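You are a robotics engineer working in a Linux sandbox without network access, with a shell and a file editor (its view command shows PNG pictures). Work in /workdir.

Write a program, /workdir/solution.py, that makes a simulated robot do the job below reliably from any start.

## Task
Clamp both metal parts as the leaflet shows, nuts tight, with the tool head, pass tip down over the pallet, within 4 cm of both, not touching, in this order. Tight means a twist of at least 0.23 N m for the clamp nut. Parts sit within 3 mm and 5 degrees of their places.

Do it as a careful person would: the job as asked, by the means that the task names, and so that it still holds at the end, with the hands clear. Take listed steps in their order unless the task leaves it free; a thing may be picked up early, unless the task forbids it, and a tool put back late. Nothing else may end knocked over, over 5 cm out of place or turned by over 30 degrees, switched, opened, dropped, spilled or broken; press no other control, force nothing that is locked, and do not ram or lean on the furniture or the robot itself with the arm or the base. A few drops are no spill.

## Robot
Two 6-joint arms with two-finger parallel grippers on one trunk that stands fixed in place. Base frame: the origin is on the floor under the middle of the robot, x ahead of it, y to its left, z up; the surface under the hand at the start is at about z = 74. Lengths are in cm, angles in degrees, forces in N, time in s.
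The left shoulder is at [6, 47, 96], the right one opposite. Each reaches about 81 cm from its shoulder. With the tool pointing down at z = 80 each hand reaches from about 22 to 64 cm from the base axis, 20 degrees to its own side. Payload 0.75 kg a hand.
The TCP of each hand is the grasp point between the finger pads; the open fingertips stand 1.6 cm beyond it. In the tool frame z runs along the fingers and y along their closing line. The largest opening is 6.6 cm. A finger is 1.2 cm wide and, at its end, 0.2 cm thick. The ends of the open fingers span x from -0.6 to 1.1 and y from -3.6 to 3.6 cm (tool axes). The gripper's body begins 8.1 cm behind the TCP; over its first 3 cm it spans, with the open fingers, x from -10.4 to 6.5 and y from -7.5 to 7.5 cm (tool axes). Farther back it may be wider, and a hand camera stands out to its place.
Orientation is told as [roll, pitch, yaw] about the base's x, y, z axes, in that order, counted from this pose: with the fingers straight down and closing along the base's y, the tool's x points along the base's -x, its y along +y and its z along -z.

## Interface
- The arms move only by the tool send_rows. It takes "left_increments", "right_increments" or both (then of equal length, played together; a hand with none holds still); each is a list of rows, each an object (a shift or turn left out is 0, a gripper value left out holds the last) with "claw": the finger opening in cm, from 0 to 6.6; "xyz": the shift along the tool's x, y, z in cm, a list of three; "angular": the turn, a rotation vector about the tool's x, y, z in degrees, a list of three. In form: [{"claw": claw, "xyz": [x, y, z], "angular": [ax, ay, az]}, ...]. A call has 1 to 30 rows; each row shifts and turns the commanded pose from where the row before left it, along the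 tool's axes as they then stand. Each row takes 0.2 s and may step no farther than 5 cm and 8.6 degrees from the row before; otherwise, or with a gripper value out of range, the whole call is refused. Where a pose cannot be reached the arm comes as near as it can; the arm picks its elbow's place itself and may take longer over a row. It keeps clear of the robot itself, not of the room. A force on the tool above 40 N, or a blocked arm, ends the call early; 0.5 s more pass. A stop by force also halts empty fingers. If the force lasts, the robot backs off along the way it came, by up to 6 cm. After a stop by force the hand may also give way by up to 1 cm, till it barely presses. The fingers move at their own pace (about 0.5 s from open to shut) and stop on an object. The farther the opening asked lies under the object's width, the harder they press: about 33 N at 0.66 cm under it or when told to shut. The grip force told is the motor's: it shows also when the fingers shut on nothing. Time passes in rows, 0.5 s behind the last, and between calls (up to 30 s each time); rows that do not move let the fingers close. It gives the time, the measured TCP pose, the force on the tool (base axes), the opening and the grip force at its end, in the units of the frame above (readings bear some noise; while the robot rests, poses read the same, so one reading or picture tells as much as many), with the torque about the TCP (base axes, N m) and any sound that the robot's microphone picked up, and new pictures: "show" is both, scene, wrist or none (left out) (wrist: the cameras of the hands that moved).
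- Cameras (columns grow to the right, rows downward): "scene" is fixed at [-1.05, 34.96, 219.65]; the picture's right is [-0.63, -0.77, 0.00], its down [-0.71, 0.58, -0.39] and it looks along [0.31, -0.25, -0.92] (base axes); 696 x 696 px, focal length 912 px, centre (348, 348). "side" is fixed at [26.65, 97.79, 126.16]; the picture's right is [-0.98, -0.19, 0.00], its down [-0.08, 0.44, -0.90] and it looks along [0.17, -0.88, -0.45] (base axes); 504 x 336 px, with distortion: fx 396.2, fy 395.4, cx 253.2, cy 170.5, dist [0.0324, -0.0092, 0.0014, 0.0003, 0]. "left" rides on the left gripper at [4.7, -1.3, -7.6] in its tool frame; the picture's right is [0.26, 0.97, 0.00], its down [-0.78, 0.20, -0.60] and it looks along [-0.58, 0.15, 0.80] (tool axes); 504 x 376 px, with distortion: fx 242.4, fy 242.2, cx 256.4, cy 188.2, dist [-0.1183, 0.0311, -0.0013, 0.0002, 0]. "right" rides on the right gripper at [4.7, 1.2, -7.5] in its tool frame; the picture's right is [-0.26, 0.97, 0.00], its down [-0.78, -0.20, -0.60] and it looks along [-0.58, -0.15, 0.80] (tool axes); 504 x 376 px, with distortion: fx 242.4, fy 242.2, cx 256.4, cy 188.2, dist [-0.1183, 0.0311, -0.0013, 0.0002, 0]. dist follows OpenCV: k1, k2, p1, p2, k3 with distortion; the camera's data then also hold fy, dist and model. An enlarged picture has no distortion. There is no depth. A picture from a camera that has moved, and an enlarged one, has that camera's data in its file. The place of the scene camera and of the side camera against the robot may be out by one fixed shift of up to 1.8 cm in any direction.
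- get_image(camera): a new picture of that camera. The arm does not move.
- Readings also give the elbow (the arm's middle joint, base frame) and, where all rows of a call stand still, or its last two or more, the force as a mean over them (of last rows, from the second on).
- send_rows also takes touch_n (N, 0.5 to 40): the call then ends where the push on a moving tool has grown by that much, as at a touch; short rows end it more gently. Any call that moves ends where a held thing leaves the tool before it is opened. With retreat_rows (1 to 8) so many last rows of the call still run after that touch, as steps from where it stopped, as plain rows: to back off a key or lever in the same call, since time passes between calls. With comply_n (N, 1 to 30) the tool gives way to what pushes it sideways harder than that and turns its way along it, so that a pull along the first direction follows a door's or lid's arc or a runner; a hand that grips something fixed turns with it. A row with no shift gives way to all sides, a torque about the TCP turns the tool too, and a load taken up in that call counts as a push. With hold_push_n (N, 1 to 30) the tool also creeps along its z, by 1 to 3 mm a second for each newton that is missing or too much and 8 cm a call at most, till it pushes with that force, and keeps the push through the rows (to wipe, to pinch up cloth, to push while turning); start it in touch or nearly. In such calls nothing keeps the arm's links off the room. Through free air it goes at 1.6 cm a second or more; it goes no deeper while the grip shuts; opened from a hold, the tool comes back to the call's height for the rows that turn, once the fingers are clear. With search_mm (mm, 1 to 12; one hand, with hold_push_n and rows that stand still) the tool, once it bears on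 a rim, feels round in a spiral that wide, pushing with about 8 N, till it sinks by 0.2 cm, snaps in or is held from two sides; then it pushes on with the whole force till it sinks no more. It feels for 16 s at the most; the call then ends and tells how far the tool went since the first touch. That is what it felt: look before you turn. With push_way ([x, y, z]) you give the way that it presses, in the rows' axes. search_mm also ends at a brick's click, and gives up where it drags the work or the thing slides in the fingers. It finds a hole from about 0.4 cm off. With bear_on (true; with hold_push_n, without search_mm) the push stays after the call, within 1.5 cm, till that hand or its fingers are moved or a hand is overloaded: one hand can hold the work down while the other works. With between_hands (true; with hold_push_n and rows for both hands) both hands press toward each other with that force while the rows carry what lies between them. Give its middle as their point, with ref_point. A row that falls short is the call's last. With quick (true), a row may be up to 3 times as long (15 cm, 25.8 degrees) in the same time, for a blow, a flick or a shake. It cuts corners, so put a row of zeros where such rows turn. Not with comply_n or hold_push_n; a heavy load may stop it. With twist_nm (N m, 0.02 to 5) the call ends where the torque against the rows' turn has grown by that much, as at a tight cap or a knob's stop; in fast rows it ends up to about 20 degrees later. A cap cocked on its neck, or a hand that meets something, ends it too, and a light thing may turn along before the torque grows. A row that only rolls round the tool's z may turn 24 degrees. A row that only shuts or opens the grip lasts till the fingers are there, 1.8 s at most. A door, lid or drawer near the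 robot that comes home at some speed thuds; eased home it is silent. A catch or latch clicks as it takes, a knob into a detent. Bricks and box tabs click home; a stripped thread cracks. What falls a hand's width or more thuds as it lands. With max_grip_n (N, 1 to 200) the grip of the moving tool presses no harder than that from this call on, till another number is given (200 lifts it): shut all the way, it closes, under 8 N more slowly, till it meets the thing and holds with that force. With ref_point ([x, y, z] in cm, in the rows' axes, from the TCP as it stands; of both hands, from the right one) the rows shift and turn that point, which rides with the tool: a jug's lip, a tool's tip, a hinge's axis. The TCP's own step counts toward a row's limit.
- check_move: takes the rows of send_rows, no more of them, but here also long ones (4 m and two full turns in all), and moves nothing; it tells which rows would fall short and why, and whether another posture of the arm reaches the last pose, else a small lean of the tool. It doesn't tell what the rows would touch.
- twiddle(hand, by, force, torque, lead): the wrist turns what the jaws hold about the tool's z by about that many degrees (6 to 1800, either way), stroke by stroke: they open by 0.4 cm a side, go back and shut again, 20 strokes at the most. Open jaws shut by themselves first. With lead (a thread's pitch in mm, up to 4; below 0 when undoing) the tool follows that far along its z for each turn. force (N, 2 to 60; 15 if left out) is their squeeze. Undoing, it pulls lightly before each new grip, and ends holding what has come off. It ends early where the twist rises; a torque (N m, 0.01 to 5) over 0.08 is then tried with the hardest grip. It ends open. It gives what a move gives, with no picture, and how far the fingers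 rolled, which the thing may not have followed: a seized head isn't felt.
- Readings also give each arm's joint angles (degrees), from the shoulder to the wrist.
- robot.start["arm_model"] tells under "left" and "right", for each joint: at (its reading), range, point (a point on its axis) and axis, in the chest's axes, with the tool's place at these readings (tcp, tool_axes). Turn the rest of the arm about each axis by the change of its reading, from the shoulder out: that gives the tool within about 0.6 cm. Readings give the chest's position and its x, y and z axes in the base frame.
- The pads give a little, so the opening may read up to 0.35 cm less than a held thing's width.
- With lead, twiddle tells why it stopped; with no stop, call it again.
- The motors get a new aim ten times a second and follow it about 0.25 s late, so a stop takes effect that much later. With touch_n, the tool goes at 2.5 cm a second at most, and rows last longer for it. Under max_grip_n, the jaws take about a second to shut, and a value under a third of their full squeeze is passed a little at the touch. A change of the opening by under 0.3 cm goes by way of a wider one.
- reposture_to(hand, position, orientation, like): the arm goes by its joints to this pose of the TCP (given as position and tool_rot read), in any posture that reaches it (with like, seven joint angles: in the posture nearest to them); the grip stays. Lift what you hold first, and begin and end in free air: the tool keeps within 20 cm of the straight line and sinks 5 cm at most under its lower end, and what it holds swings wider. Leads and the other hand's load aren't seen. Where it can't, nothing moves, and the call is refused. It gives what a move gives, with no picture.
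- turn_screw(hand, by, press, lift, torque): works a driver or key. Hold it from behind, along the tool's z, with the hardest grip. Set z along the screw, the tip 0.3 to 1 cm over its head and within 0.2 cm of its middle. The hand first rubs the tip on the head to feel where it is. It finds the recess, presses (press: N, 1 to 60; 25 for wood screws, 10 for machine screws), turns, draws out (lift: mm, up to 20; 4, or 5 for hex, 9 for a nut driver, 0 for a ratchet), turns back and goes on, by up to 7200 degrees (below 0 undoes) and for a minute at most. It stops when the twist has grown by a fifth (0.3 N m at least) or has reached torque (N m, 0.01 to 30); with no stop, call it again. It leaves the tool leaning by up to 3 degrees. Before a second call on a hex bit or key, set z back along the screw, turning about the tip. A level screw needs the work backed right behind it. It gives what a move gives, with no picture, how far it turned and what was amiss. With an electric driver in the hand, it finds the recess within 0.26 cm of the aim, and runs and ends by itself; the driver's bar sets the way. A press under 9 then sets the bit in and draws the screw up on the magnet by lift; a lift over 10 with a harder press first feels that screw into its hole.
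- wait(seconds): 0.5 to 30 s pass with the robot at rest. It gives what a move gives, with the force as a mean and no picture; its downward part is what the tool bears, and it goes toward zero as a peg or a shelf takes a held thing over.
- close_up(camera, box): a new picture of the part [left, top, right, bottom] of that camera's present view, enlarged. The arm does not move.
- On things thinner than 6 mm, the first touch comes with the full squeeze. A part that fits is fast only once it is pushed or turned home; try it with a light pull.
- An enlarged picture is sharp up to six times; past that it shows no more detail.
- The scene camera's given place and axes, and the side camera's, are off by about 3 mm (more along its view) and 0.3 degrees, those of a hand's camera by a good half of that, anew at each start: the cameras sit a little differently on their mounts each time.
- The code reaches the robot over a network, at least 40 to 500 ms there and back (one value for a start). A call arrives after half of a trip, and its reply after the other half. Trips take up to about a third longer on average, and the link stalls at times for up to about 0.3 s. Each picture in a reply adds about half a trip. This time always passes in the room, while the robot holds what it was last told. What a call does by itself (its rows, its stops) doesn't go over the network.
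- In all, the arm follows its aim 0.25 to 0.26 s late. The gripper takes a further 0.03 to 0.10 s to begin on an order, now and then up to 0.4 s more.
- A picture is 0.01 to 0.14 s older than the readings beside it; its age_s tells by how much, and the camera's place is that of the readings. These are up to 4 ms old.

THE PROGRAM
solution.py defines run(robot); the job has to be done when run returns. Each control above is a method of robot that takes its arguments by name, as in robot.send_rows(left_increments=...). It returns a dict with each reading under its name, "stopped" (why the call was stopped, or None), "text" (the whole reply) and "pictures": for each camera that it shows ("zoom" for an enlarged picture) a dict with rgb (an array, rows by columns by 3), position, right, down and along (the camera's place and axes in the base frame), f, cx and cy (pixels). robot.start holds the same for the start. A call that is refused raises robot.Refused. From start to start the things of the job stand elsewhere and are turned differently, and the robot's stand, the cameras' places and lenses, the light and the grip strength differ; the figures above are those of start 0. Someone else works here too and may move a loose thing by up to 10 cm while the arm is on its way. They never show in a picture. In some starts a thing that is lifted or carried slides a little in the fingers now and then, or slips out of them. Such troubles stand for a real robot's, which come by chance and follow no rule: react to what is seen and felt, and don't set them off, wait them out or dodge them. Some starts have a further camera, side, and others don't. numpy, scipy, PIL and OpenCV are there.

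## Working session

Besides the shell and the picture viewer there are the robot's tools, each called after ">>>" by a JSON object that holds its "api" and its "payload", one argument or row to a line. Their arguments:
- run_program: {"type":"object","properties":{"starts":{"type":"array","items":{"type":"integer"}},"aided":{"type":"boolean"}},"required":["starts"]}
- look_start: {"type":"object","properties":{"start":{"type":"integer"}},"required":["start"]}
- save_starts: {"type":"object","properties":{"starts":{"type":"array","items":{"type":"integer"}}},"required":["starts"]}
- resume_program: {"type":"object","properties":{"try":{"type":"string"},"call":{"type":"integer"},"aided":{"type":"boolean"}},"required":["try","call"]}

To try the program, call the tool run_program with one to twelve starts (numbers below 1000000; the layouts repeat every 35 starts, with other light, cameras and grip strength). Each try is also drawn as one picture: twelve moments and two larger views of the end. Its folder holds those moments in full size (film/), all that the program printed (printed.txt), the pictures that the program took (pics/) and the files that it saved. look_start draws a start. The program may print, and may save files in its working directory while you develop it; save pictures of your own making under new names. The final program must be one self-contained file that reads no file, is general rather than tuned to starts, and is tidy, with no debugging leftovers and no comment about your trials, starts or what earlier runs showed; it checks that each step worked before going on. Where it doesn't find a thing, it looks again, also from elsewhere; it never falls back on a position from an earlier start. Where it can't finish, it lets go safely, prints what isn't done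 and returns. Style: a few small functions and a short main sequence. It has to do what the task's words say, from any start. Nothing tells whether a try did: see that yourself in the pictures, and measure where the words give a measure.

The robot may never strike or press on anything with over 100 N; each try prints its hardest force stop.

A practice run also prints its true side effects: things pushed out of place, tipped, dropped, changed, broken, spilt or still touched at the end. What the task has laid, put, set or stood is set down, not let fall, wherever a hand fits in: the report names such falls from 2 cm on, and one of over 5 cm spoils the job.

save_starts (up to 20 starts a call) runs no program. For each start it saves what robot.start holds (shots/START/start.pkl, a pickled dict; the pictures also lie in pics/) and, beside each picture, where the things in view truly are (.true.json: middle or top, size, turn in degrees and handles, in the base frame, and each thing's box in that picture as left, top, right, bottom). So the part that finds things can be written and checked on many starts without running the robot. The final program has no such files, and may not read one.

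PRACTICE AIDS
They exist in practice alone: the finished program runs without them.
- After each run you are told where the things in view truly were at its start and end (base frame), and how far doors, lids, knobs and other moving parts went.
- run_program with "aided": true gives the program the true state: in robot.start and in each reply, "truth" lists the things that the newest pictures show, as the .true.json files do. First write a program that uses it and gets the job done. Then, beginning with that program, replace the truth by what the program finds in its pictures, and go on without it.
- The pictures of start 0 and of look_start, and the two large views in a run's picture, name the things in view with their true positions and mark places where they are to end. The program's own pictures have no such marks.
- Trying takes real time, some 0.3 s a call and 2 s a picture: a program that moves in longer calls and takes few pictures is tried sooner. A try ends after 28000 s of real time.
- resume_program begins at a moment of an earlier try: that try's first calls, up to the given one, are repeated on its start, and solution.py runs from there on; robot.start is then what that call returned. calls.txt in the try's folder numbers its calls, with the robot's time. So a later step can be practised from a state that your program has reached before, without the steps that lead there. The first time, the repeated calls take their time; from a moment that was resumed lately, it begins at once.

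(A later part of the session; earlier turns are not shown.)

```bash
cd /workdir; cat src/k_handle.py src/m_job.py exp/main.py
```

```text
# ---------------------------------------------------------------- taking and leaving things

def look_at(bench, arm, thing, margin):
    """A picture of a thing, which knows what else stands in it."""
    return arm.look(frame(thing.middle, max(thing.kind.radius, 2.5) + margin), bench.blockers(-0.2, thing))


def fit_thing(thing, view, off, tilt):
    """Fit a thing that may be this far from its pose, and tilted by so much."""
    found = fit_roughly_known(thing.kind.shape, thing.place, view, [off, off, 0.3, tilt, tilt, 8],
                              off * view.f / length(thing.middle - view.eye), WIDE_REACHES)
    note('thing', thing.kind.name, found.support, found.count, spot(found.place) - spot(thing.place), turn_of(found.place @ inverse(thing.place)), view=view, items=[(thing.kind.shape, found.place)])
    return found


def recognise(bench, arm, thing):
    """Make sure from close by that the thing is there and rests as it was taken to, and correct its pose."""
    view = look_at(bench, arm, thing, 1.6)
    found = fit_thing(thing, view, 1.6, 4)
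    if found.support < 0.62 and thing.kind is not TOOL:
        rival = identify(bench, view, np.array([*thing.middle[:2], bench.floor.level(thing.middle)]))
        mine = likeness(view, unexplained(bench, view), thing.kind, found)
        note('rival', mine, *((rival.kind.name, rival.likeness, rival.middle - thing.middle, rival.place[2, 2]) if rival else ()))
        if rival and rival.likeness > mine + 0.12 and overlap(rival, thing):
            bench.things[bench.things.index(thing)] = rival
            return False
    if found.support < 0.33:
        raise Failed(f'the {thing.kind.name} is not where it was')
    before, thing.place = thing.place, found.place
    return length(thing.middle - apply(before, thing.kind.middle)) < 1.2 and turn_between(before, thing.place) < 12


def sight_held(bench, arm, thing):
    """Look at the thing in the hand, where it may have slid or swung, and correct its pose there."""
    if abs(arm.width - thing.width) > 0.45:
        raise Failed(f'the {thing.kind.name} slipped out')
    shape = thing.kind.shape
    middle = apply(arm.tool @ thing.grip, thing.kind.middle)
    view = arm.look(frame(middle, max(thing.kind.radius, 2.5) + 0.5), [(PALLET, bench.pallet, -0.1)]).within(arm.tool)
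    slides = shift(*np.mgrid[-0.9:1:0.15, :1, -0.9:1:0.15].reshape(3, -1))
    starts = [best_move(shape, about(PINCH, stack(0, 0, 0, 0, tilt, 0)) @ thing.grip, view, slides) for tilt in range(-30, 31, 6)]
    starts = [thing.grip] + [place for _, place in sorted(starts, key=lambda start: -start[0])[:3]]
    fits = [fit(shape, start, [view], [0.3, 0.08, 0.25, 1, 6, 1], PINCH, WIDE_REACHES) for start in starts]
    found = max(fits, key=lambda found: found.support - 0.003 * turn_between(found.place, thing.grip)
                - 0.08 * length(apply(found.place @ inverse(thing.grip), PINCH) - PINCH))
    note('held', thing.kind.name, found.support, fits[0].support, found.count, apply(found.place @ inverse(thing.grip), PINCH) - PINCH, turn_of(found.place @ inverse(thing.grip)), view=view, items=[(shape, found.place)])
    if found.support > 0.35:
        thing.grip = found.place


def squared(kind, grip):
    """The pose in the hand after the closing fingers have turned the thing square and centred it."""
    if kind.round:
        now = axis(grip, 2)
        wanted = unit(now * (1, 0, 1))
    else:
        now = axis(grip, 1)
        wanted = np.array([0, np.sign(now[1]), 0])
    grip = about(PINCH, np.r_[0, 0, 0, np.degrees(np.cross(now, wanted))]) @ grip
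    return shift(y=-grip[1, 3]) @ grip


def opening_for(relief, tool, width):
    """The opening with the most room round a thing that keeps the fingers off its neighbours."""
    openings = np.minimum(width + np.array([1.8, 1.4, 1.0, 0.6]), OPEN)
    room = np.array([relief.clearance(tool, opening) for opening in openings])
    return openings[np.argmax(room >= min(0, room.max() - 0.1))]


def rise(arm, way):
    arm.follow(line(arm.read, backed_off(arm.read, way), 1.0))


def moved_along(tool, motion):
    """The tool's pose with its pinch moved along with a thing, and turned with it about the upright only."""
    pinch = apply(tool, PINCH)
    return about(pinch, np.r_[apply(motion, pinch) - pinch, 0, 0, turn_of(motion)[2]]) @ tool


def pick(bench, thing, move):
    """Take the thing up and learn how it lies in the hand. False if it turns out to need another plan."""
    arm, planned = move.arm, inverse(thing.place)
    opening = opening_for(bench.relief(thing), move.tool, move.width)
    take_turn(bench, arm)
    bench.misses.append(move.tool)
    travel(arm, backed_off(move.tool, 5.5), bench.relief(), claw=OPEN)
    if not recognise(bench, arm, thing):
        bench.misses.pop()
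        return False
    glide(arm, backed_off(moved_along(move.tool, thing.place @ planned), 2.5), claw=opening)
    found = fit_thing(thing, look_at(bench, arm, thing, 0.5), 0.5, 2)
    if found.support < 0.3:
        raise Failed(f'the {thing.kind.name} is not where it was')
    thing.place = found.place
    if settle(arm, moved_along(move.tool, thing.place @ planned), PINCH) > 0.45:
        raise Failed(f'the hand does not get at the {thing.kind.name}')
    grip = squared(thing.kind, inverse(arm.tool) @ thing.place)
    arm.grip(0)
    note('gripped', arm.width, move.width, arm.reply[arm.side + '_finger_force'])
    if not move.width - 0.55 < arm.width < move.width + 0.35:
        arm.grip(opening)
        raise Failed(f'the fingers missed the {thing.kind.name}')
    thing.source, thing.place, thing.grip, thing.width = thing.place, None, grip, arm.width
    arm.follow(line(arm.read, shift(z=3.6) @ arm.read, 0.6))
    sight_held(bench, arm, thing)
    bench.misses.pop()
    return True


def holding_costs(bench, arm, thing, goal, relief):
    """The cost of holding the thing at the goal as it lies in the hand, for each of its symmetries."""
    tools = np.array(goal.places)[:, None] @ thing.kind.symmetries @ inverse(thing.grip)
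    return np.max([tool_costs(arm, shift(z=0.2) @ row, np.full(len(row), thing.width), relief, goal.rise,
                              goal.most_lean + 12) for row in tools], 0)


def carry_over(bench, arm, thing, goal, height):
    """Carry the held thing to this height over the goal, turned in the way that suits the arm best."""
    for _ in range(3):
        costs = holding_costs(bench, arm, thing, goal, bench.relief())
        if not np.isfinite(costs.min()):
            raise Failed(f'the {thing.kind.name} lies badly in the hand')
        grip = thing.grip = thing.grip @ inverse(thing.kind.symmetries[costs.argmin()])
        travel(arm, shift(z=height) @ goal.places[0] @ inverse(grip), bench.relief(), apply(grip, thing.kind.points))
        sight_held(bench, arm, thing)
        if turn_between(grip, thing.grip) < 5:
            return


def hover(bench, arm, thing, place, gap):
    """Bring the held thing to this height over a pose close by, and see how it lies in the hand."""
    tool = shift(z=0.2) @ place @ inverse(thing.grip)
    if not np.isfinite(tool_costs(arm, tool[None], np.array([thing.width]), bench.relief(), gap, 90)[0]):
        raise Failed(f'the {thing.kind.name} has slid too far in the hand')
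    glide(arm, shift(z=gap) @ place @ inverse(thing.grip))
    sight_held(bench, arm, thing)


def lower(arm, thing, place, entry=0.0, offsets=()):
    """Ease the held thing down to a pose, kept over its middle, till it bears lightly on something.

    entry is the height at which it meets its hole or pin. Where it is held up it feels for the way on at the offsets.
    """
    offset, offsets, waits = np.zeros(2), list(offsets), 0
    for _ in range(45):
        point = spot(arm.tool @ thing.grip)
        *miss, height = point - spot(place)
        note('  low', point - spot(place), arm.push())
        if arm.push() > 0.8:
            if height < 0.35 or not offsets:
                return
            offset, step = offsets.pop(0), 0
        elif 0.05 < height - entry < 0.45 and length(miss - offset) > 0.06 and waits < 3:
            step, waits = 0, waits + 1
        else:
            step = np.clip(abs(height - entry) - 0.2, 0.2, 0.45)
        if arm.nudge(shift(*offset, height - step) @ place @ inverse(thing.grip), point):
            return


def let_go(bench, arm, thing, place):
    """Ease the pressure, open the fingers and draw them off."""
    thing.place, thing.grip = place, None
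    opening = opening_for(bench.relief(thing), arm.tool, arm.width + 0.2)
    arm.relax()
    arm.grip(opening)
    rise(arm, 4)


def put_down(bench, arm, thing, place):
    carry_over(bench, arm, thing, Goal([place]), 3)
    hover(bench, arm, thing, place, 1)
    lower(arm, thing, place, -1)
    reached = arm.tool @ thing.grip
    note('down', spot(reached) - spot(place), turn_of(reached @ inverse(place)))
    let_go(bench, arm, thing, shift(z=place[2, 3] - reached[2, 3]) @ reached)
    recognise(bench, arm, thing)
    return True


def set_aside(bench, arm, thing):
    """Put the held thing down on a free spot near by."""
    relief = bench.relief()
    places = [thing.source] + stopovers(bench, thing.kind, relief, True, spot(arm.tool)[:2])
    costs = [holding_costs(bench, arm, thing, Goal([place]), relief).min() + 4 * (abs(place[2, 2]) < 0.8)
             for place in places]
    put_down(bench, arm, thing, places[np.argmin(costs)])


# ---------------------------------------------------------------- fitting things to the pallet

NUT_OPENING, STROKE, SNUG, TIGHT = 4.4, 280, 0.24, 0.3
FEELING = 0.22 * np.array([(-1, 0), (-0.5, 0.87), (0.5, 0.87), (1, 0), (0.5, -0.87), (-0.5, -0.87), (-1, 0), (0, 0)])


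def line_up(bench, arm, thing, place, gap):
    """Bring the held thing to this height over a pose in the pallet's frame, and see where both truly are."""
    hover(bench, arm, thing, bench.pallet @ place, gap)
    near = frame(spot(bench.pallet @ place), 5.5 + thing.kind.radius)
    if not (sight_pallet(bench, arm, thing, near) or sight_pallet(bench, arm, thing)):
        note('UNSEEN')
    note('lined', spot(arm.tool @ thing.grip) - spot(bench.pallet @ place), turn_of(arm.tool @ thing.grip @ inverse(bench.pallet @ place)))


def sight_seated(bench, arm, thing, seat):
    """Fit the thing in or just over its seat."""
    sight_pallet(bench, arm, points=frame(thing.middle, 9)) or sight_pallet(bench, arm)
    thing.place = bench.pallet @ seat.place
    view = look_at(bench, arm, thing, 1.0)
    return max((fit_thing(Thing(thing.kind, shift(z=z) @ thing.place), view, 0.4, 2) for z in (0, seat.entry / 2, seat.entry)),
               key=lambda found: found.support - 0.05 * distance(found.place, thing.place))


def is_seated(bench, arm, thing, seat):
    """Whether the thing shows in its seat, from here or else from two other sides."""
    for twist in (60, -60, None):
        found = sight_seated(bench, arm, thing, seat)
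        off = inverse(thing.place) @ found.place
        turned = length(turn_of(off)[:2] if thing.kind.round else turn_of(off))
        note('SEATED', thing.kind.name, found.support, apply(off, thing.kind.middle) - thing.kind.middle, turn_of(off))
        if found.support > 0.33 and length(apply(off, thing.kind.middle) - thing.kind.middle) < 0.5 and turned < 6:
            return True
        if twist is not None:
            go_and_view(bench, arm, thing.middle, 18, twist)
    if found.support < 0.45:
        raise Failed(f'the {thing.kind.name} is not in its place')
    thing.place = found.place
    return False


def fit_in(bench, arm, thing, seat):
    """Set the held thing into its seat."""
    for _ in range(4):
        carry_over(bench, arm, thing, seat_goal(bench, seat), seat.entry + 3)
        sight_pallet(bench, arm, thing)
        for gap in (1.6, 0.8):
            line_up(bench, arm, thing, seat.place, seat.entry + gap)
        place, outward = bench.pallet @ seat.place, turn(z=heading(spot(arm.tool) - arm.shoulder))[:2, :2]
        lower(arm, thing, place, seat.entry, FEELING @ outward.T)
        sight_held(bench, arm, thing)
        height = (arm.tool @ thing.grip)[2, 3] - place[2, 3]
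        note('LOWERED', thing.kind.name, spot(arm.tool @ thing.grip) - spot(place), turn_of(arm.tool @ thing.grip @ inverse(place)), arm.reply[arm.side + '_wrist_force'])
        if height < 0.55:
            let_go(bench, arm, thing, place)
            thing.fitted = is_seated(bench, arm, thing, seat)
            return thing.fitted
        note('MISSED')
        arm.follow(line(arm.read, shift(z=seat.entry + 2 - height) @ arm.read, 0.5))
    raise Failed(f'the {thing.kind.name} does not go in')


def turning_pose(bench, head):
    """The arm, and its tool's pose, whose twist axis runs through a nut's head most nearly upright."""
    leans = np.arange(0, 45, 1.5)
    choices = []
    for arm in bench.arms:
        tools = stance(arm, head, leans) @ shift(z=0.55 + 0.7 * np.tan(np.radians(leans)) - 1.6)
        costs = np.maximum(strain(arm, tools), strain(arm, shift(z=3) @ tools)) + leans / 10
        choices.append((costs.min(), arm, tools[costs.argmin()]))
    return min(choices, key=lambda choice: choice[0])[1:]


def turn_nut(arm, start, end, step, twist):
    """Take hold of the nut anew and turn it. True if the twist has risen this high."""
    arm.roll(start, claw=NUT_OPENING)
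    arm.grip(0)
    if not 2.3 < arm.width < 3.3:
        raise Failed('the fingers missed a clamp nut')
    stopped = arm.roll(end, step, twist_nm=twist)
    note('stroke', arm.joints(arm.read)[5], dot(arm.reply[arm.side + '_wrist_torque'], axis(arm.read, 2)), arm.width, spot(arm.tool), arm.reply[arm.side + '_wrist_force'], stopped)
    if stopped and not ('torque' in stopped or 'twist' in stopped):
        raise Failed('the hand is stopped at a clamp nut')
    return bool(stopped)


def run_down(bench, nut):
    """Turn a nut stroke by stroke till it is snug, then slowly till it is tight. True if it was felt to be so."""
    arm, tool = turning_pose(bench, apply(nut.place, (0, 0, 2)))
    note('turning', arm.side, angle(axis(tool, 2), -UP), arm.joints(arm.misreading.reading(tool)), spot(tool))
    take_turn(bench, arm)
    travel(arm, shift(z=3) @ tool, bench.relief(), claw=NUT_OPENING)
    tool = inverse(nut.place) @ tool
    sight_pallet(bench, arm)
    glide(arm, shift(z=1.6) @ nut.place @ tool)
    sight_pallet(bench, arm, points=frame(nut.middle, 8))
    try:
        return settle(arm, nut.place @ tool, apply(inverse(tool), (0, 0, 2))) < 0.4 and any(
            turn_nut(arm, -STROKE / 2, STROKE / 2, 23.5, SNUG) and turn_nut(arm, -15, 15, 2, TIGHT) for _ in range(11))
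    except Failed as trouble:
        note('TROUBLE', trouble)
        return False
    finally:
        arm.roll(0, claw=NUT_OPENING)
        arm.follow(line(arm.read, shift(z=4) @ arm.read, 1.0), OPEN)
        sight_nut(bench, arm, nut)


def sight_nut(bench, arm, nut):
    """See how far down its stud a nut is."""
    sight_pallet(bench, arm, points=frame(nut.middle, 9)) or sight_pallet(bench, arm)
    down = shift(z=TABLE + THREAD_END - nut.place[2, 3]) @ nut.place
    view = look_at(bench, arm, nut, 0.8)
    found = max((fit(NUT.shape, shift(z=z) @ down, [view], [0.07, 0.07, 0.3, 0.3, 0.3, 1]) for z in (0, 0.25, 0.5, 0.75)),
                key=lambda found: found.support)
    note('NUT', found.support, spot(found.place) - spot(down), view=view, items=[(NUT.shape, found.place)])
    if found.support > 0.3:
        nut.place = shift(z=np.clip(found.place[2, 3] - down[2, 3], 0, THREAD_START - THREAD_END)) @ down


def tighten(bench, nut):
    for _ in range(4):
        if run_down(bench, nut) and nut.place[2, 3] < TABLE + THREAD_END + 0.3:
            return
    raise Failed('a clamp nut does not come tight')


def pass_over(bench, arm, tool):
    """Pass the held tool head, tip down, just over both metal parts, and put it down where it was taken."""
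    carry_over(bench, arm, tool, pass_goal(bench), 4)
    sight_pallet(bench, arm, tool)
    for place in PASS:
        for gap in (2.4, 1.0, 0.0):
            line_up(bench, arm, tool, place, gap)
        tip = inverse(bench.pallet) @ arm.tool @ tool.grip
        if distance(tip, place) > 1 or angle(axis(tip, 2), UP) > 10:
            raise Failed('the tool head did not get over a part')
        hover(bench, arm, tool, bench.pallet @ place, 2.4)
    put_down(bench, arm, tool, tool.source)
    return True


# ---------------------------------------------------------------- the job

def lacking(bench, kind):
    return sum(thing.kind is kind for thing in bench.things) < STOCK[kind]


def search_near(bench, kind, point):
    """Look round a point for a thing that has gone from there."""
    for x, y, twist in ((0, 0, None), (0, 11, None), (0, -11, None), (10, 0, 60), (-10, 0, -60)):
        if lacking(bench, kind):
            scan_about(bench, point + (x, y, 0), twist)
    for x in sorted((-14, -5, 5, 14), key=lambda x: length(apply(bench.pallet, (x, 0, 0)) - point)):
        if lacking(bench, kind) and length((apply(bench.pallet, (x, 0, 0)) - point)[:2]) < 25:
            scan_deck(bench, kind, x)


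def choose(bench, kind, goal):
    """The thing of this kind that is easiest to bring to the goal, with its first move."""
    for offset, twist in ((0, None), (7, -50), (-5, 70)):
        if not bench.loose(kind):
            survey(bench, offset, twist)
    wanted = STOCK[kind] - sum(thing.kind is kind and thing.fitted for thing in bench.things)
    things = sorted(bench.loose(kind), key=lambda thing: -thing.likeness)[:wanted]
    if not things:
        raise Failed(f'no {kind.name} is to be found')
    return min(((thing, plan_move(bench, thing, goal)) for thing in things), key=lambda choice: choice[1].cost)


def recover(bench, arm, thing):
    """After a mishap: put the thing down if it is still held, or else find it anew."""
    if thing.grip is not None and abs(arm.width - thing.width) < 0.45:
        try:
            return set_aside(bench, arm, thing)
        except Failed:
            if thing.grip is not None and abs(arm.width - thing.width) < 0.45:
                raise
    last = spot(arm.tool) if thing.place is None else thing.middle
    bench.things = [other for other in bench.things if other is not thing]
    search_near(bench, thing.kind, last)


def deliver(bench, kind, goal, finish):
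    """Bring a thing of this kind to the goal, by stopovers where one grasp won't do, and finish with it there."""
    for _ in range(14):
        thing, move = choose(bench, kind, goal)
        note('PLAN', thing.kind.name, thing.middle, thing.likeness, move.cost, move.arm.side, angle(axis(move.tool, 2), -UP), None if move.stopover is None else spot(move.stopover))
        try:
            if not np.isfinite(move.cost):
                raise Failed(f'no hand gets at the {kind.name}')
            if pick(bench, thing, move):
                if move.stopover is not None:
                    put_down(bench, move.arm, thing, move.stopover)
                elif finish(bench, move.arm, thing):
                    return thing
        except Failed as trouble:
            note('TROUBLE', trouble)
            recover(bench, move.arm, thing)
    raise Failed(f'the {kind.name} could not be brought to its place')


def fill(bench, seat):
    thing = deliver(bench, seat.kind, seat_goal(bench, seat), functools.partial(fit_in, seat=seat))
    if seat.kind is NUT:
        tighten(bench, thing)


def pass_tool(bench):
    home = choose(bench, TOOL, pass_goal(bench))[0].place
    tool = deliver(bench, TOOL, pass_goal(bench), pass_over)
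    if distance(tool.place, home) > 3 or angle(axis(tool.place, 2), axis(home, 2)) > 20:
        deliver(bench, TOOL, Goal([home]), functools.partial(put_down, place=home))


def take_stock(bench):
    learn_bench(bench)
    survey(bench)
    if any(lacking(bench, kind) for kind in STOCK):
        survey(bench, 7, -50)
    note('STOCK', *(f'{t.kind.name}{t.middle.round(1)}/{angle(axis(t.place, 2), UP):.0f}/{t.likeness:.2f}' for t in bench.things))


def withdraw(bench):
    for arm in sorted(bench.arms, key=lambda arm: arm.tool[1, 3] * arm.sign):
        park(bench, arm)
def save(bench):
    robot=bench.arms[0].robot
    for a in bench.arms: a.robot=None
    kinds={k:i for i,k in enumerate(STOCK)};shapes=[PALLET,LEAFLET,PLATE,*BOARDS]
    b=copy.copy(bench);b.floor=None;b.fixtures=[(shapes.index(s),p) for s,p in bench.fixtures];b.things=[dict(t.__dict__,kind=kinds[t.kind]) for t in bench.things]
    b.arms=[copy.copy(a) for a in bench.arms]
    for a in b.arms: a.lens=dict(a.lens,rgb=np.zeros((376,504,0)));a.reply={k:v for k,v in a.reply.items() if k!='pictures'}
    os.makedirs('state',exist_ok=True);pickle.dump(b,open(f'state/{NOTES["calls"]:04d}.pkl','wb'))
    for a in bench.arms: a.robot=robot
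    note('SAVED')
def restore(path,robot):
    b=pickle.load(open(path,'rb'));shapes=[PALLET,LEAFLET,PLATE,*BOARDS]
    b.fixtures=[(shapes[i],p) for i,p in b.fixtures];b.floor=Relief(b.fixtures);b.things=[Thing(**dict(t,kind=list(STOCK)[t['kind']])) for t in b.things]
    for a in b.arms: a.robot=robot
    return b
@guarded
def run(robot):
    NOTES['keep']=True
    if os.environ.get('RESUME') or RESUME: bench=restore(os.environ.get('RESUME') or RESUME,robot)
    else:
        bench=Bench([Arm(robot,'left'),Arm(robot,'right')])
        if os.environ.get('QUICK'):
            first=locate_pallet(bench);learn_hand(bench,first);bench.move_pallet(first.misreading.drop_base_offset()@bench.pallet)
            learn_hand(bench,[a for a in bench.arms if a is not first][0]);robot.robot.tell(bench)
        else: take_stock(bench)
    try:
        for seat in seats()[sum(t.fitted for t in bench.things):]:
            save(bench);fill(bench,seat)
        save(bench);pass_tool(bench)
    except Failed as e: note('FAILED',e);print('FAILED',e)
    withdraw(bench)
RESUME=None
```

```bash
cd /workdir; cat src/h_kinds.py src/g_pallet.py src/c_models.py
```

```text
# ---------------------------------------------------------------- the loose things and how to hold them

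SPINS = turn(z=np.arange(0, 360, 15))
HALF_TURNS = turn(z=np.array([0, 180]))
PINCH = np.array([0.3, 0.0, 1.2])
SLANTS = np.array([0, -8, 8, -16, 16, -24, 24])
SLANTED = about(PINCH, stack(0, 0, 0, SLANTS, 0, 0))


class Kind:
    """A kind of loose thing: its shape, the turns that leave it the same, how it can rest and be held.

    A hold is a point between the fingers, the width there, and how far the fingertips reach past the point;
    the best come first. Each gives a grasp for each lean. A grasp may begin aslant, as the fingers square it.
    """

    def __init__(self, name, shape, symmetries, rests, holds, leans):
        self.name, self.shape, self.symmetries = name, shape, symmetries
        self.round = len(symmetries) >= len(SPINS)
        self.points = np.vstack([shape.points, shape.extent()])[::3]
        low, high = shape.extent().min(0), shape.extent().max(0)
        self.middle, self.radius = (low + high) / 2, length(shape.extent() - (low + high) / 2).max()
        self.core = self.middle + 0.6 * (self.points - self.middle)
        self.rests = [self.resting(turn(y=tilt)) for tilt in rests]
        self.lies = np.array([turn(z=yaw) @ rest for rest in self.rests for yaw in self.yaws(rest)])
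        grasps = [(pose(point) @ turn(y=180 + lean) @ turn(z=flip) @ shift(-PINCH[0], 0, bite - 1.6), width, rank ** 0.7)
                  for rank, (point, width, bite) in enumerate(holds) for lean in leans
                  for flip in ((0,) if len(symmetries) > 1 else (0, 180))]
        grasps = [grasp for grasp in grasps if all(self.fits(grasp[0] @ shift(x), grasp[1] + 0.15) for x in (-0.1, 0.1))]
        self.grasps, self.widths, ranks = (np.array(part) for part in zip(*grasps))
        fitting = [[self.fits(grasp @ slanted, width + 1) for slanted in SLANTED] for grasp, width, _ in grasps]
        self.costs = np.where(fitting, ranks[:, None] + (SLANTS / 10) ** 2, np.inf)

    def fits(self, grasp, opening):
        return self.shape.gap(apply(grasp, np.vstack([finger_points(opening), body_points(opening)]))).min() > 0

    def yaws(self, rest):
        """The headings, in steps, that make a difference to it as it rests like that."""
        if self.round and abs(rest[2, 2]) > 0.9:
            return [0]
        return range(0, 180 if len(self.symmetries) in (2, 2 * len(SPINS)) else 360, 15)

    def spread(self, place, off):
        """How far it may be from a pose at rest. Only long and lying things rest aslant."""
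        return [off, off, 0.08, 0.4, 0.4, 8] if self.radius < 2.5 and abs(place[2, 2]) > 0.9 else [off, off, 0.15, 4, 4, 8]

    def resting(self, turned):
        """The pose, turned like that, with its foot on the level of the origin and its middle over that."""
        middle = apply(turned, self.middle)
        return shift(-middle[0], -middle[1], -apply(turned, self.shape.extent())[:, 2].min()) @ turned


def strap_holds(*places):
    return [((x, 0, z), 2.4, bite) for z, bite in ((0.6, 0.25), (0.9, 0.15)) for x in places]


ANY_LEAN, UPRIGHT = np.arange(-180, 180, 7.5), np.arange(-52.5, 53, 7.5)
PIN = Kind('dowel pin', pin_shape(), np.vstack([SPINS, shift(z=2.6) @ turn(y=180) @ SPINS]), (0, 90),
           [((0, 0, 2.0), 1.2, 0.25)], np.arange(-90, 91, 7.5))
POST = Kind('heel post', post_shape(), SPINS, (0, 90, 180), [((0, 0, 1.9), 2.2, 0.3), ((0, 0, 0.25), 1.0, 0.2)], ANY_LEAN)
NUT = Kind('clamp nut', nut_shape(), SPINS, (0, 90, 180), [((0, 0, 2.0), 2.8, 0.5), ((0, 0, 0.3), 1.7, 0.3)], ANY_LEAN)
HUB = Kind('hub blank', hub_shape(), SPINS, (0,), [((0, 0, 2.6), 5.2, 0.5)], UPRIGHT)
INSERT = Kind('tread insert', insert_shape(), HALF_TURNS, (0,), [((x, 0, 1.3), 5.4, 0.5) for x in (0, -1, 1)], UPRIGHT)
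LONG = Kind('long strap', strap_shape(4.1), np.eye(4)[None], (0,), strap_holds(-0.6, -2.6, 1.1), UPRIGHT)
SHORT = Kind('short strap', strap_shape(2.9), HALF_TURNS, (0,), strap_holds(0, -1.2, 1.2), UPRIGHT)
TOOL = Kind('tool head', tool_shape(), SPINS, (90,), [((0, 0, 8.95), 4.6, 0.8)], ANY_LEAN)
PARTS = (PIN, POST, NUT, HUB, INSERT, LONG, SHORT)
STOCK = {PIN: 2, POST: 2, NUT: 3, HUB: 1, INSERT: 1, LONG: 2, SHORT: 1, TOOL: 1}


@dataclass(eq=False)
class Thing:
    """A thing of the job, and how well it was made out.

    While it is held it has no place but a grip, its pose in the hand, with the fingers' width and the pose that it
    was taken from.
    """
    kind: Kind
    place: np.ndarray
    likeness: float = 1.0
    fitted: bool = False
    grip: np.ndarray = None
    width: float = None
    source: np.ndarray = None

    @property
    def middle(self):
        return apply(self.place, self.kind.middle)


@dataclass(eq=False)
class Seat:
    """Where a thing belongs, in the pallet's frame, and how far above that it first meets its hole or pin."""
    kind: Kind
    place: np.ndarray
    entry: float


PASS = [shift(x, 0, DECK + PART_HEIGHT + 1.4) for x in (INSERT_MIDDLE, HUB_PIN)]


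def seats():
    """The places on the pallet, in the leaflet's order."""
    strap = DECK + LEDGE
    return ([Seat(PIN, shift(x, 0, DECK - 1.4), 1.4) for x in PIN_HOLES]
            + [Seat(INSERT, shift(INSERT_MIDDLE, 0, DECK), 1.2), Seat(HUB, shift(HUB_PIN, 0, DECK), 1.2)]
            + [Seat(POST, shift(x, 0, DECK - 1.2), 1.2) for x in POST_HOLES]
            + [Seat(kind, shift(x, 0, strap) @ turn(z=yaw), STUD_TOP - strap)
               for kind, x, yaw in zip((LONG, SHORT, LONG), STUDS, (0, 0, 180))]
            + [Seat(NUT, shift(x, 0, THREAD_START), STUD_TOP - THREAD_START) for x in STUDS])


# ---------------------------------------------------------------- finding the pallet and learning the hands

def fit_hand(arm):
    """Learn from a picture of the open fingers how the camera sits on the gripper."""
    shape = hand_shape(arm.width)
    view = arm.look(apply(arm.tool, [(0, -4.6, 1.6), (0, 4.6, 1.6), (2, 0, -1)]))
    view.camera, view.blockers = arm.mount, []
    best = max((fit(shape, moved_in_view(view, np.eye(4), pixels, False), [view], [0.3] * 3 + [0.05] * 3, view.eye,
                    (8, 8, 6, 6, 4, 3, 2, 2, 1.5)) for _, pixels in best_shifts(shape, np.eye(4), view, 24, 3)),
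               key=lambda found: found.support)
    if best.support > 0.6:
        arm.mount = inverse(best.place) @ arm.mount
    return best.support > 0.6


def fit_roughly_known(shape, place, view, spread, reach, reaches=REACHES):
    """Fit a shape that may show up to reach pixels from where it is expected."""
    seen = view.edges(shape, place)[0]
    if len(seen) < 12:
        return Fit(place, 0.0, 0)
    starts = [pixels for _, pixels in best_shifts(shape, place, view, reach, 2)] if reach else [np.zeros(2)]
    middle = pose(apply(place, seen.mean(0)))
    fits = [fit(shape, moved_in_view(view, middle, pixels) @ inverse(middle) @ place, [view], spread, spot(middle), reaches)
            for pixels in starts]
    best = max(fits, key=lambda found: found.support)
    best.pivot = spot(middle)
    return best


def find_pallet(view):
    """The pallet's pose as this view tells it, from its pale deck; None unless its edges agree."""
    grid = stack(np.arange(20, 60, 0.5)[:, None], np.arange(-45, 45, 0.5)[None], TABLE + DECK)
    pale, seen = view.chart(np.log(view.rgb[..., ::2].min(-1).astype(np.float32) + 10), grid)
    if seen.sum() < 2000:
        return None
    signs = seen * np.tanh((pale - np.percentile(pale[seen], 40) - 0.4) / 0.15)
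    place = find_slabs(signs, grid, (38.4, 13), range(0, 180, 3))[0][1] @ shift(z=-DECK)
    worse, better = sorted((fit_roughly_known(PALLET, place @ turn(z=yaw), view, [1.5] * 3 + [3] * 3, 14)
                            for yaw in (0, 180)), key=lambda found: found.support)
    clear = better.support > max(0.6, worse.support + 0.05) and better.count > 250
    return better.place if clear else None


def seek_pallet(view, place):
    """Fit the pallet where it may have been pushed or turned from a pose."""
    shifts = shift(*np.mgrid[-9:9.1:0.3, -9:9.1:0.3, :1].reshape(3, -1))
    starts = sorted((best_move(PALLET, place @ turn(z=yaw), view, shifts) for yaw in range(-14, 15, 2)),
                    key=lambda start: -start[0])
    return max((fit_roughly_known(PALLET, start, view, [1, 1, 0.5, 1, 1, 3], 8) for _, start in starts[:4]),
               key=lambda found: found.support)


def sight_pallet(bench, arm, held=None, points=None):
    """Look at the pallet, and learn how the hand truly lies or that the pallet has moved. False if it isn't seen."""
    view = arm.look(points, [blocker for blocker in bench.blockers(0.15) if blocker[0] is not PALLET]
                    + ([] if held is None else [(held.kind.shape, arm.tool @ held.grip, 0.25)]))
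    spread, depth = arm.misreading.spread(arm.read), view.eye[2] - TABLE - DECK
    off, turned = spread[:3].max(), spread[3:].max()
    off += depth * np.radians(turned)
    found = fit_roughly_known(PALLET, bench.pallet, view, [2 * off] * 3 + [2 * turned] * 3,
                              min(48, max(8, 2.5 * off * view.f / depth)))
    if found.support < 0.55 and points is None:
        found = max(found, seek_pallet(view, bench.pallet), key=lambda found: found.support)
    note('pallet', arm.side, found.support, found.count, spot(found.place) - spot(bench.pallet), turn_of(found.place @ inverse(bench.pallet)), view=view, items=[(PALLET, found.place)])
    if found.support < 0.55 or found.count < 60 or distance(found.place, bench.pallet) > 14:
        return False
    motion = found.place @ inverse(bench.pallet)
    if length((apply(motion, found.pivot) - found.pivot)[:2]) > 0.4 + 2 * off or abs(turn_of(motion)[2]) > 1 + 2 * turned:
        note('PALLET MOVED', off, turned)
        bench.move_pallet(found.place)
    arm.misreading.learn(arm.read, bench.pallet @ inverse(found.place) @ arm.tool, found.information, found.pivot)
    return True


def locate_pallet(bench):
    for arm, x in itertools.product(bench.arms, (42, 35, 50)):
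        take_turn(bench, arm)
        goal = viewpoint(arm, (x, 0, TABLE + DECK), 38, bench.relief(), twist=-40 * arm.sign)
        if goal is None:
            continue
        travel(arm, goal, bench.relief())
        place = find_pallet(arm.look())
        if place is not None:
            bench.move_pallet(place)
            return arm
    raise Failed('the pallet is not to be seen')


def learn_hand(bench, arm):
    """Show the pallet to the hand's camera from several sides."""
    take_turn(bench, arm)
    middle, along = apply(bench.pallet, (0, 0, DECK)), axis(bench.pallet, 0) * np.sign(axis(bench.pallet, 0)[1])
    hand_known, sightings = False, 0
    for out, reach, twist, lean in ((6, 34, -40, 0), (12, 28, 45, -10), (10, 26, -110, 10), (2, 26, -15, 30),
                                    (12, 22, 0, 0)):
        goal = viewpoint(arm, middle + out * arm.sign * along, reach, bench.relief(), twist * arm.sign, lean)
        if goal is not None:
            travel(arm, goal, bench.relief(), claw=OPEN)
            hand_known = hand_known or fit_hand(arm)
            sightings += hand_known and sight_pallet(bench, arm)
    if sightings < 2:
        raise Failed(f'the {arm.side} camera does not make out the pallet')


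# ---------------------------------------------------------------- the things of the job

BOARD, DECK, STUD_TOP, LEDGE, THREAD_START, THREAD_END = 0.8, 3.0, 7.6, 1.4, 6.35, 5.6
PART_HEIGHT = 3.8
STUDS, PIN_HOLES, POST_HOLES, HUB_PIN, INSERT_MIDDLE = (-13.7, 2.1, 13.7), (-8.8, -2.8), (-16.7, 16.7), 7.9, -5.8


def pallet_shape():
    shape = Shape(0.4)
    ends = [-19.2, *(x + side for x in STUDS for side in (-0.52, 0.52)), 19.2]
    for x0, x1 in zip(ends[::2], ends[1::2]):
        shape.box((x0, x1), (-6.5, 6.5), (0, DECK))
        shape.line((x0, -6.5, DECK), (x1, -6.5, DECK), (x1, 6.5, DECK), (x0, 6.5, DECK), closed=True)
    shape.spacing = 0.2
    for x in PIN_HOLES + POST_HOLES:
        shape.ring(0.65 if x in PIN_HOLES else 0.55, DECK, x)
    for x in STUDS:
        shape.cone(0.39, DECK, 0.39, STUD_TOP - 0.15, x).ring(0.3, STUD_TOP, x)
    return shape.cone(0.8, DECK, 0.8, DECK + 1.05, HUB_PIN).ring(0.65, DECK + 1.2, HUB_PIN)


def pin_shape():
    shape = Shape(0.12).cone(0.6, 0.18, 0.6, 2.42).ring(0.6, 0.18).ring(0.6, 2.42).ring(0.42, 0).ring(0.42, 2.6)
    return shape.cone(0.42, 0, 0.6, 0.18, outline=False).cone(0.6, 2.42, 0.42, 2.6, outline=False)


def post_shape():
    shape = Shape(0.15).cone(1.1, 1.2, 1.1, 2.52).ring(1.1, 1.2).ring(1.1, 2.52).ring(1.02, 2.6)
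    return shape.cone(0.5, 0.15, 0.5, 1.2).ring(0.5, 0.15).ring(0.35, 0).cone(0.35, 0, 0.5, 0.15, outline=False)


def nut_shape():
    shape = Shape(0.15).cone(1.39, 1.4, 1.39, 2.55).ring(1.37, 1.45).ring(1.37, 2.55).ring(0.43, 2.6)
    return shape.cone(0.85, 0, 0.85, 1.4).ring(0.85, 0.03).ring(0.45, 0)


def hub_shape():
    shape = Shape(0.3).cone(4.2, 0, 4.2, 1.34).ring(4.2, 0).ring(4.17, 1.37)
    return shape.cone(2.6, LEDGE, 2.6, 3.7).ring(2.6, 3.7).ring(2.5, 3.8).ring(2.1, 3.8)


def insert_shape():
    shape = Shape(0.3).box((-6.3, 6.3), (-2.7, 2.7), (0, 1.35))
    arc = [(y, 2.77 - 0.52 * (y / 2.7) ** 2) for y in np.linspace(-2.7, 2.7, 7)]
    shape.solid([(x, y, z) for x in (-4.48, 4.48) for y, z in arc + [(-2.7, 1.35), (2.7, 1.35)]])
    shape.solid([(x, y * side, z) for x in (-4.0, 4.0) for side in (-1, 1) for y, z in ((2.5, 2), (2, 3.2), (0.7, 3.7))])
    shape.line((-6.3, -2.7, 0), (6.3, -2.7, 0), (6.3, 2.7, 0), (-6.3, 2.7, 0), closed=True)
    for s in (-1, 1):
        shape.line((4.5 * s, -2.7, 1.35), (6.3 * s, -2.7, 1.35), (6.3 * s, 2.7, 1.35), (4.5 * s, 2.7, 1.35))
        shape.line(*((4.48 * s, y, z) for y, z in arc)).line((-4.5, 2.7 * s, 2.25), (4.5, 2.7 * s, 2.25))
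        for y in (-2.7, 2.7):
            shape.line((6.3 * s, y, 0), (6.3 * s, y, 1.35))
    return shape


def strap_shape(tail):
    """A strap with its slot at the origin and its nose along x; the short one has a nose at both ends."""
    back = [(-tail, 1.2)] if tail > 3 else [(-1.6, 1.2), (-tail, 0.55)]
    side = [(-tail, 0), (2.9, 0), (2.9, 0.55), (1.6, 1.2)] + back
    shape = Shape(0.2).solid([(x, y, z) for x, z in side for y in (-1.2, 1.2)])
    for y in (-1.2, 1.2):
        shape.line(*((x, y, z) for x, z in side), closed=True)
    for x, z in side:
        shape.line((x, -1.2, z), (x, 1.2, z))
    quarter = [(0.66, 0.17), (0.57, 0.39), (0.35, 0.48)]
    half = quarter + [(-x, y) for x, y in quarter[::-1]]
    for z in (0, 1.2):
        shape.line(*((x * s, y * s, z) for s in (1, -1) for x, y in half), closed=True)
    return shape


def tool_shape():
    """The tool head with its tip at the origin."""
    shape = Shape(0.25).cone(0.38, 0.1, 0.4, 3.5).cone(1.4, 3.8, 1.4, 5.5).cone(1.25, 5.5, 1.25, 8.2)
    shape.cone(2.3, 8.2, 2.3, 9.7).cone(1.59, 9.7, 0.89, 14.5)
    return shape.ring(1.4, 3.8).ring(1.4, 5.5).ring(2.3, 8.25).ring(2.3, 9.65).ring(0.89, 14.5)


def board_shape(for_clamps):
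    """The rim, the label and the holders of one of the two blue boards."""
    shape = Shape(0.6).box((-5, 5), (-14.8, -14), (BOARD - 0.2, BOARD))
    shape.line((-10, -15, BOARD), (10, -15, BOARD), (10, 15, BOARD), (-10, 15, BOARD), closed=True)
    shape.spacing = 0.25
    shape.line((-5, -14, BOARD), (5, -14, BOARD))
    posts = [(1.05, 2.0, *at) for at in ((-6.2, 11.5), (-6.2, 5), (-1.2, -10.5), (4.8, -10.5))]
    if for_clamps:
        posts = [(2.05, 6.6, -2.1, 10.5)] + [(0.35, 1.8, 6, y) for y in (2.5, -4, -10.5)]
        for y in (2.5, -4, -10.5):
            shape.box((-6.2, -2.2), (y - 0.8, y + 0.8), (BOARD, 1.2))
            shape.line((-6.2, y - 0.8, 1.2), (-2.2, y - 0.8, 1.2), (-2.2, y + 0.8, 1.2), (-6.2, y + 0.8, 1.2), closed=True)
    for radius, top, x, y in posts:
        shape.cone(radius, BOARD, radius, top, x, y).ring(radius, top, x, y)
    return shape


def leaflet_shape():
    """The leaflet, with the middle of its front foot at the origin."""
    shape = Shape(0.6).solid([(x, y, z) for x, z in ((0, 0), (14.8, 26.5), (19.3, 0)) for y in (-21, 21)])
    return shape.line((14.8, -21, 26.5), (0, -21, 0), (0, 21, 0), (14.8, 21, 26.5))


def finger_section(width, back):
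    """The corners of both fingers' cross-sections this far behind their tips, in the tool's frame."""
    inner, outer, far = width / 2 + 0.098 * back, width / 2 + 0.17 + 0.448 * min(back, 5.5), -0.2 - 0.357 * back
    return np.array([[(x, y * side, 1.6 - back) for x, y in
                      ((far, inner), (0.8 + 0.3 * back, inner), (0.8 + 0.195 * back, outer), (far, outer))]
                     for side in (-1, 1)])


def hand_shape(width):
    shape = Shape(0.1)
    for tip, middle, wide, root in zip(*(finger_section(width, back) for back in (0, 3, 5.5, 8))):
        shape.solid([*tip, *wide, *root]).line(*tip, closed=True)
        for a, b in zip(tip, middle):
            shape.line(a, b)
    return shape


PALLET, LEAFLET, BOARDS = pallet_shape(), leaflet_shape(), (board_shape(False), board_shape(True))
PLATE = Shape().box((-10, 10), (-15, 15), (0, BOARD))
```

```bash
cd /workdir; cat src/d_view.py
```

```text
# ---------------------------------------------------------------- pictures and fitting

class View:
    """A picture without distortion, where its camera stood, and the things that stood in the way."""

    def __init__(self, picture, camera, blockers=()):
        self.camera, self.blockers = camera, list(blockers)
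        self.f, self.centre = picture['f'], np.array([picture['cx'], picture['cy']]) - 0.5
        self.rgb = picture['rgb']
        self.size = np.array(self.rgb.shape[1::-1])
        light = np.log(self.rgb.astype(np.float32) + 14)
        red, green, blue = cv2.split(light)
        self.tones = cv2.GaussianBlur(cv2.merge([(red + green + blue) / 3, red - blue, green - (red + blue) / 2]),
                                      (0, 0), 0.7)

    @property
    def eye(self):
        return self.camera[:3, 3]

    def within(self, frame):
        """The same view, with all its poses told in this frame."""
        view, back = copy.copy(self), inverse(frame)
        view.camera = back @ self.camera
        view.blockers = [(shape, back @ place, margin) for shape, place, margin in self.blockers]
        return view

    def unblocked(self):
        view = copy.copy(self)
        view.blockers = []
        return view

    def scaled(self, factor):
        view = copy.copy(self)
        view.f, view.centre = self.f * factor, (self.centre + 0.5) * factor - 0.5
        view.size = np.ceil(self.size * factor).astype(int)
        return view

    def centred(self, point, size):
        """The same camera with a square picture of about this size round a point."""
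        view = copy.copy(self)
        view.size = np.full(2, int(size) // 2 * 2 + 1)
        view.centre = self.centre - self.project(point) + view.size // 2
        return view

    def project(self, points):
        local = apply(inverse(self.camera), points)
        return self.centre + self.f * local[..., :2] / np.maximum(local[..., 2:], 1e-3)

    def on_level(self, pixels, z):
        """Where the rays through these pixels come down to the height z."""
        flat = (np.asarray(pixels, float) - self.centre) / self.f
        rays = np.concatenate([flat, np.ones_like(flat[..., :1])], -1) @ self.camera[:3, :3].T
        return self.eye + rays * (z - self.eye[2]) / np.minimum(rays[..., 2:], -1e-3)

    def sample(self, image, pixels):
        grid = np.ascontiguousarray(pixels, np.float32).reshape(len(pixels), -1, 2)
        values = cv2.remap(image, grid, None, cv2.INTER_LINEAR, borderMode=cv2.BORDER_REPLICATE)
        return values.reshape(pixels.shape[:-1] + image.shape[2:])

    def sees(self, points):
        pixels = self.project(points)
        seen = ((pixels > 2) & (pixels < self.size - 3)).all(1)
        for shape, place, margin in self.blockers:
            back = inverse(place)
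            seen[seen] = ~shape.hides(apply(back, points[seen]), apply(back, self.eye), margin)
        return seen

    def outline(self, shape, place, mask=None):
        """A mask of the pixels that the shape covers: 2 on the tops of its solids, 1 on their sides."""
        mask = np.zeros(self.size[::-1], np.uint8) if mask is None else mask
        for points in sorted((apply(place, corners) for corners in shape.corners), key=lambda solid: solid[:, 2].max()):
            if ((points - self.eye) @ axis(self.camera, 2)).min() > 0.3:
                upper = points[points[:, 2] > points[:, 2].min() + 0.3 * np.ptp(points[:, 2])]
                for value, part in ((1, points), (2, upper)):
                    pixels = np.clip(self.project(part), -4000, 4000)
                    cv2.fillConvexPoly(mask, cv2.convexHull(np.round(pixels).astype(np.int32)), value)
        return mask

    def open_pixels(self, margin):
        """A mask of the pixels that nothing known stands before."""
        mask = np.zeros(self.size[::-1], np.uint8)
        for shape, place, _ in self.blockers:
            self.outline(shape, place, mask)
        return (cv2.dilate(mask, np.ones((2 * margin + 1,) * 2)) == 0).astype(np.uint8)

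    def chart(self, image, grid):
        """The image's values at a grid of points, and which of them it shows."""
        pixels = self.project(grid)
        inside = ((pixels > 1) & (pixels < self.size - 2)).all(-1)
        return self.sample(image, pixels), inside & (self.sample(self.open_pixels(6), pixels) > 0)

    def edges(self, shape, place):
        """The shape's edge points that show here: in the shape's frame, as pixels, and their normals."""
        points, tangents = shape.edges(apply(inverse(place), self.eye))
        seen = self.sees(apply(place, points))
        points, tangents = points[seen], tangents[seen]
        pixels = self.project(apply(place, points))
        along = unit(self.project(apply(place, points + 0.01 * tangents)) - pixels)
        return points, pixels, along[:, ::-1] * (1, -1)

    def steps(self, pixels, normals, reach):
        """How clearly an edge lies across each normal, at whole pixels from -reach to reach along it."""
        offsets = np.arange(-reach - 1, reach + 2)[None, :, None]
        line = pixels[:, None] + offsets * normals[:, None]
        side = (normals[:, ::-1] * (1.2, -1.2))[:, None]
        left, middle, right = (self.sample(self.tones, line + k * side) for k in (-1, 0, 1))
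        mean = (left + middle + right) / 3
        across = np.linalg.norm(mean[:, 2:] - mean[:, :-2], axis=2) / 2
        lengthwise = np.linalg.norm((right - left)[:, 1:-1], axis=2) / 2.4
        return across * across ** 2 / (across ** 2 + 2 * lengthwise ** 2 + 1e-9)

    def nearest_edges(self, pixels, normals, reach):
        """For each normal: the offset of the likeliest edge on it, and how clear that edge is (0 to 1)."""
        steps = self.steps(pixels, normals, int(reach) + 2)
        before, here, after = steps[:, :-2], steps[:, 1:-1], steps[:, 2:]
        offsets = np.arange(here.shape[1]) - here.shape[1] // 2
        offsets = offsets + 0.5 * (after - before) / np.maximum(2 * here - before - after, 1e-6)
        clear = np.where((here >= before) & (here > after), here ** 2 / (here ** 2 + FAINT ** 2), 0)
        best = np.argmax(clear * here ** 0.3 * np.exp(-(offsets / reach) ** 2), axis=1)
        rows = np.arange(len(best))
        return np.clip(offsets[rows, best], -reach - 2, reach + 2), clear[rows, best]


FAINT = 0.025
REACHES, WIDE_REACHES = (8, 6, 4, 3, 2, 2, 1.5, 1.5), (16, 12, 9, 7, 5, 4, 3, 2.5, 2, 2)


def camera_of(picture):
    axes = np.column_stack([picture['right'], picture['down'], picture['along']])
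    return pose(picture['position'], Rotation.from_matrix(axes).as_matrix())


@dataclass
class Fit:
    """A shape's fitted pose, the share of its edge points that found an edge, and their number."""
    place: np.ndarray
    support: float
    count: int
    information: np.ndarray = None
    pivot: np.ndarray = None


def fit(shape, place, views, spread, pivot=None, reaches=REACHES):
    """Move the shape till its edges lie on those in the views.

    spread tells how far it may be off: three shifts and three turns about the pivot, in base axes.
    """
    pivot = place[:3, 3] if pivot is None else pivot
    prior = np.diag(1 / np.asarray(spread, float) ** 2)
    motion, information = np.zeros(6), np.zeros((6, 6))
    for reach in reaches:
        moved = about(pivot, motion) @ place
        rows = [edge_rows(shape, moved, view, pivot + motion[:3], reach) for view in views]
        slopes, offsets, clear = (np.concatenate(part) for part in zip(*rows))
        if len(offsets) < 6:
            return Fit(place, 0.0, len(offsets), information)
        step = np.zeros(6)
        trust = min(1.0, 60 / len(offsets)) / (0.25 * reach) ** 2
        for _ in range(4):
            weights = trust * clear / (1 + ((offsets - slopes @ step) / (0.5 * reach)) ** 2) ** 2
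            information = (slopes.T * weights) @ slopes
            step = np.linalg.solve(information + prior, slopes.T @ (weights * offsets) - prior @ motion)
        motion += step
    support = np.mean(clear * np.exp(-((offsets - slopes @ step) / 1.2) ** 2))
    return Fit(about(pivot, motion) @ place, support, len(offsets), information)


def edge_rows(shape, place, view, pivot, reach):
    """For each edge point: how a motion shifts it along its normal, how far off its edge is, and how clear."""
    points, pixels, normals = view.edges(shape, place)
    if not len(points):
        return np.zeros((0, 6)), np.zeros(0), np.zeros(0)
    points = apply(place, points)
    depth = (points - view.eye) @ view.camera[:3, 2]
    slant = -(normals * (pixels - view.centre)).sum(1) / view.f
    pull = np.c_[normals, slant] @ view.camera[:3, :3].T * (view.f / depth)[:, None]
    return (np.c_[pull, np.radians(np.cross(points - pivot, pull))], *view.nearest_edges(pixels, normals, reach))


def edge_scores(view, spots, normals, stride):
    """How well edges with these normals lie on the picture's, for each column of spots, to within stride pixels."""
    smooth = cv2.GaussianBlur(view.tones, (0, 0), 0.7 * stride)
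    gx, gy = (view.sample(cv2.Sobel(smooth, cv2.CV_32F, *order, scale=stride / 8), spots) for order in ((1, 0), (0, 1)))
    across = ((gx * normals[:, None, :1] + gy * normals[:, None, 1:]) ** 2).sum(2)
    total = (gx ** 2 + gy ** 2).sum(2)
    return ((2 * across - total) / (total + (1.5 * FAINT) ** 2)).mean(0)


def some_edges(shape, place, view):
    edges = view.edges(shape, place)
    return [part[::max(1, len(part) // 200)] for part in edges]


def best_shifts(shape, place, view, reach, count=1):
    """The shifts in the picture, up to reach pixels, that lay the shape's edges best on the picture's."""
    _, pixels, normals = some_edges(shape, place, view)
    if len(pixels) < 6:
        return []
    stride = max(1.0, reach / 16)
    line = np.arange(-reach, reach + 0.1, stride)
    shifts = np.stack(np.meshgrid(line, line), -1).reshape(-1, 2)
    score = edge_scores(view, pixels[:, None] + shifts, normals, stride).reshape(len(line), -1).astype(np.float32)
    peaks = np.flatnonzero(score == cv2.dilate(score, np.ones((5, 5))))
    return [(score.flat[k], shifts[k]) for k in peaks[np.argsort(-score.flat[peaks])][:count]]


def best_move(shape, place, view, moves):
    """The score and the pose after that one of the moves which lays the shape's edges best on the picture's."""
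    points, _, normals = some_edges(shape, place, view)
    if len(points) < 6:
        return -1, place
    scores = edge_scores(view, view.project(np.swapaxes(apply(moves @ place, points), 0, 1)), normals, 5)
    return scores.max(), moves[scores.argmax()] @ place


def moved_in_view(view, place, pixels, level=True):
    """The pose moved so that it shows shifted by these pixels: along its level, or else across the view."""
    there = view.project(spot(place)) + pixels
    if level:
        return pose(view.on_level(there, place[2, 3]), place[:3, :3])
    depth = (spot(place) - view.eye) @ axis(view.camera, 2)
    return pose(view.camera[:3, :2] @ pixels * depth / view.f) @ place


def find_slabs(signs, grid, size, yaws):
    """Where a rectangle of this size lies best on the pluses of a chart, with minuses round it. Best first."""
    step = grid[1, 0, 0] - grid[0, 0, 0]
    line = np.arange(-24, 24.01, step)
    found = []
    for yaw in yaws:
        local = np.abs(apply(turn(z=-yaw), stack(line[:, None], line[None], 0)))[..., :2]
        outside = np.max(local - np.array(size) / 2, -1)
        kernel = np.select([outside < 0, outside < 3], [1, -1]).astype(np.float32)
        score = cv2.filter2D(signs.astype(np.float32), -1, kernel, borderType=cv2.BORDER_CONSTANT)
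        best = np.unravel_index(score.argmax(), score.shape)
        found.append((score[best] / np.abs(kernel).sum(), pose(grid[best]) @ turn(z=yaw)))
    return sorted(found, key=lambda item: -item[0])
```

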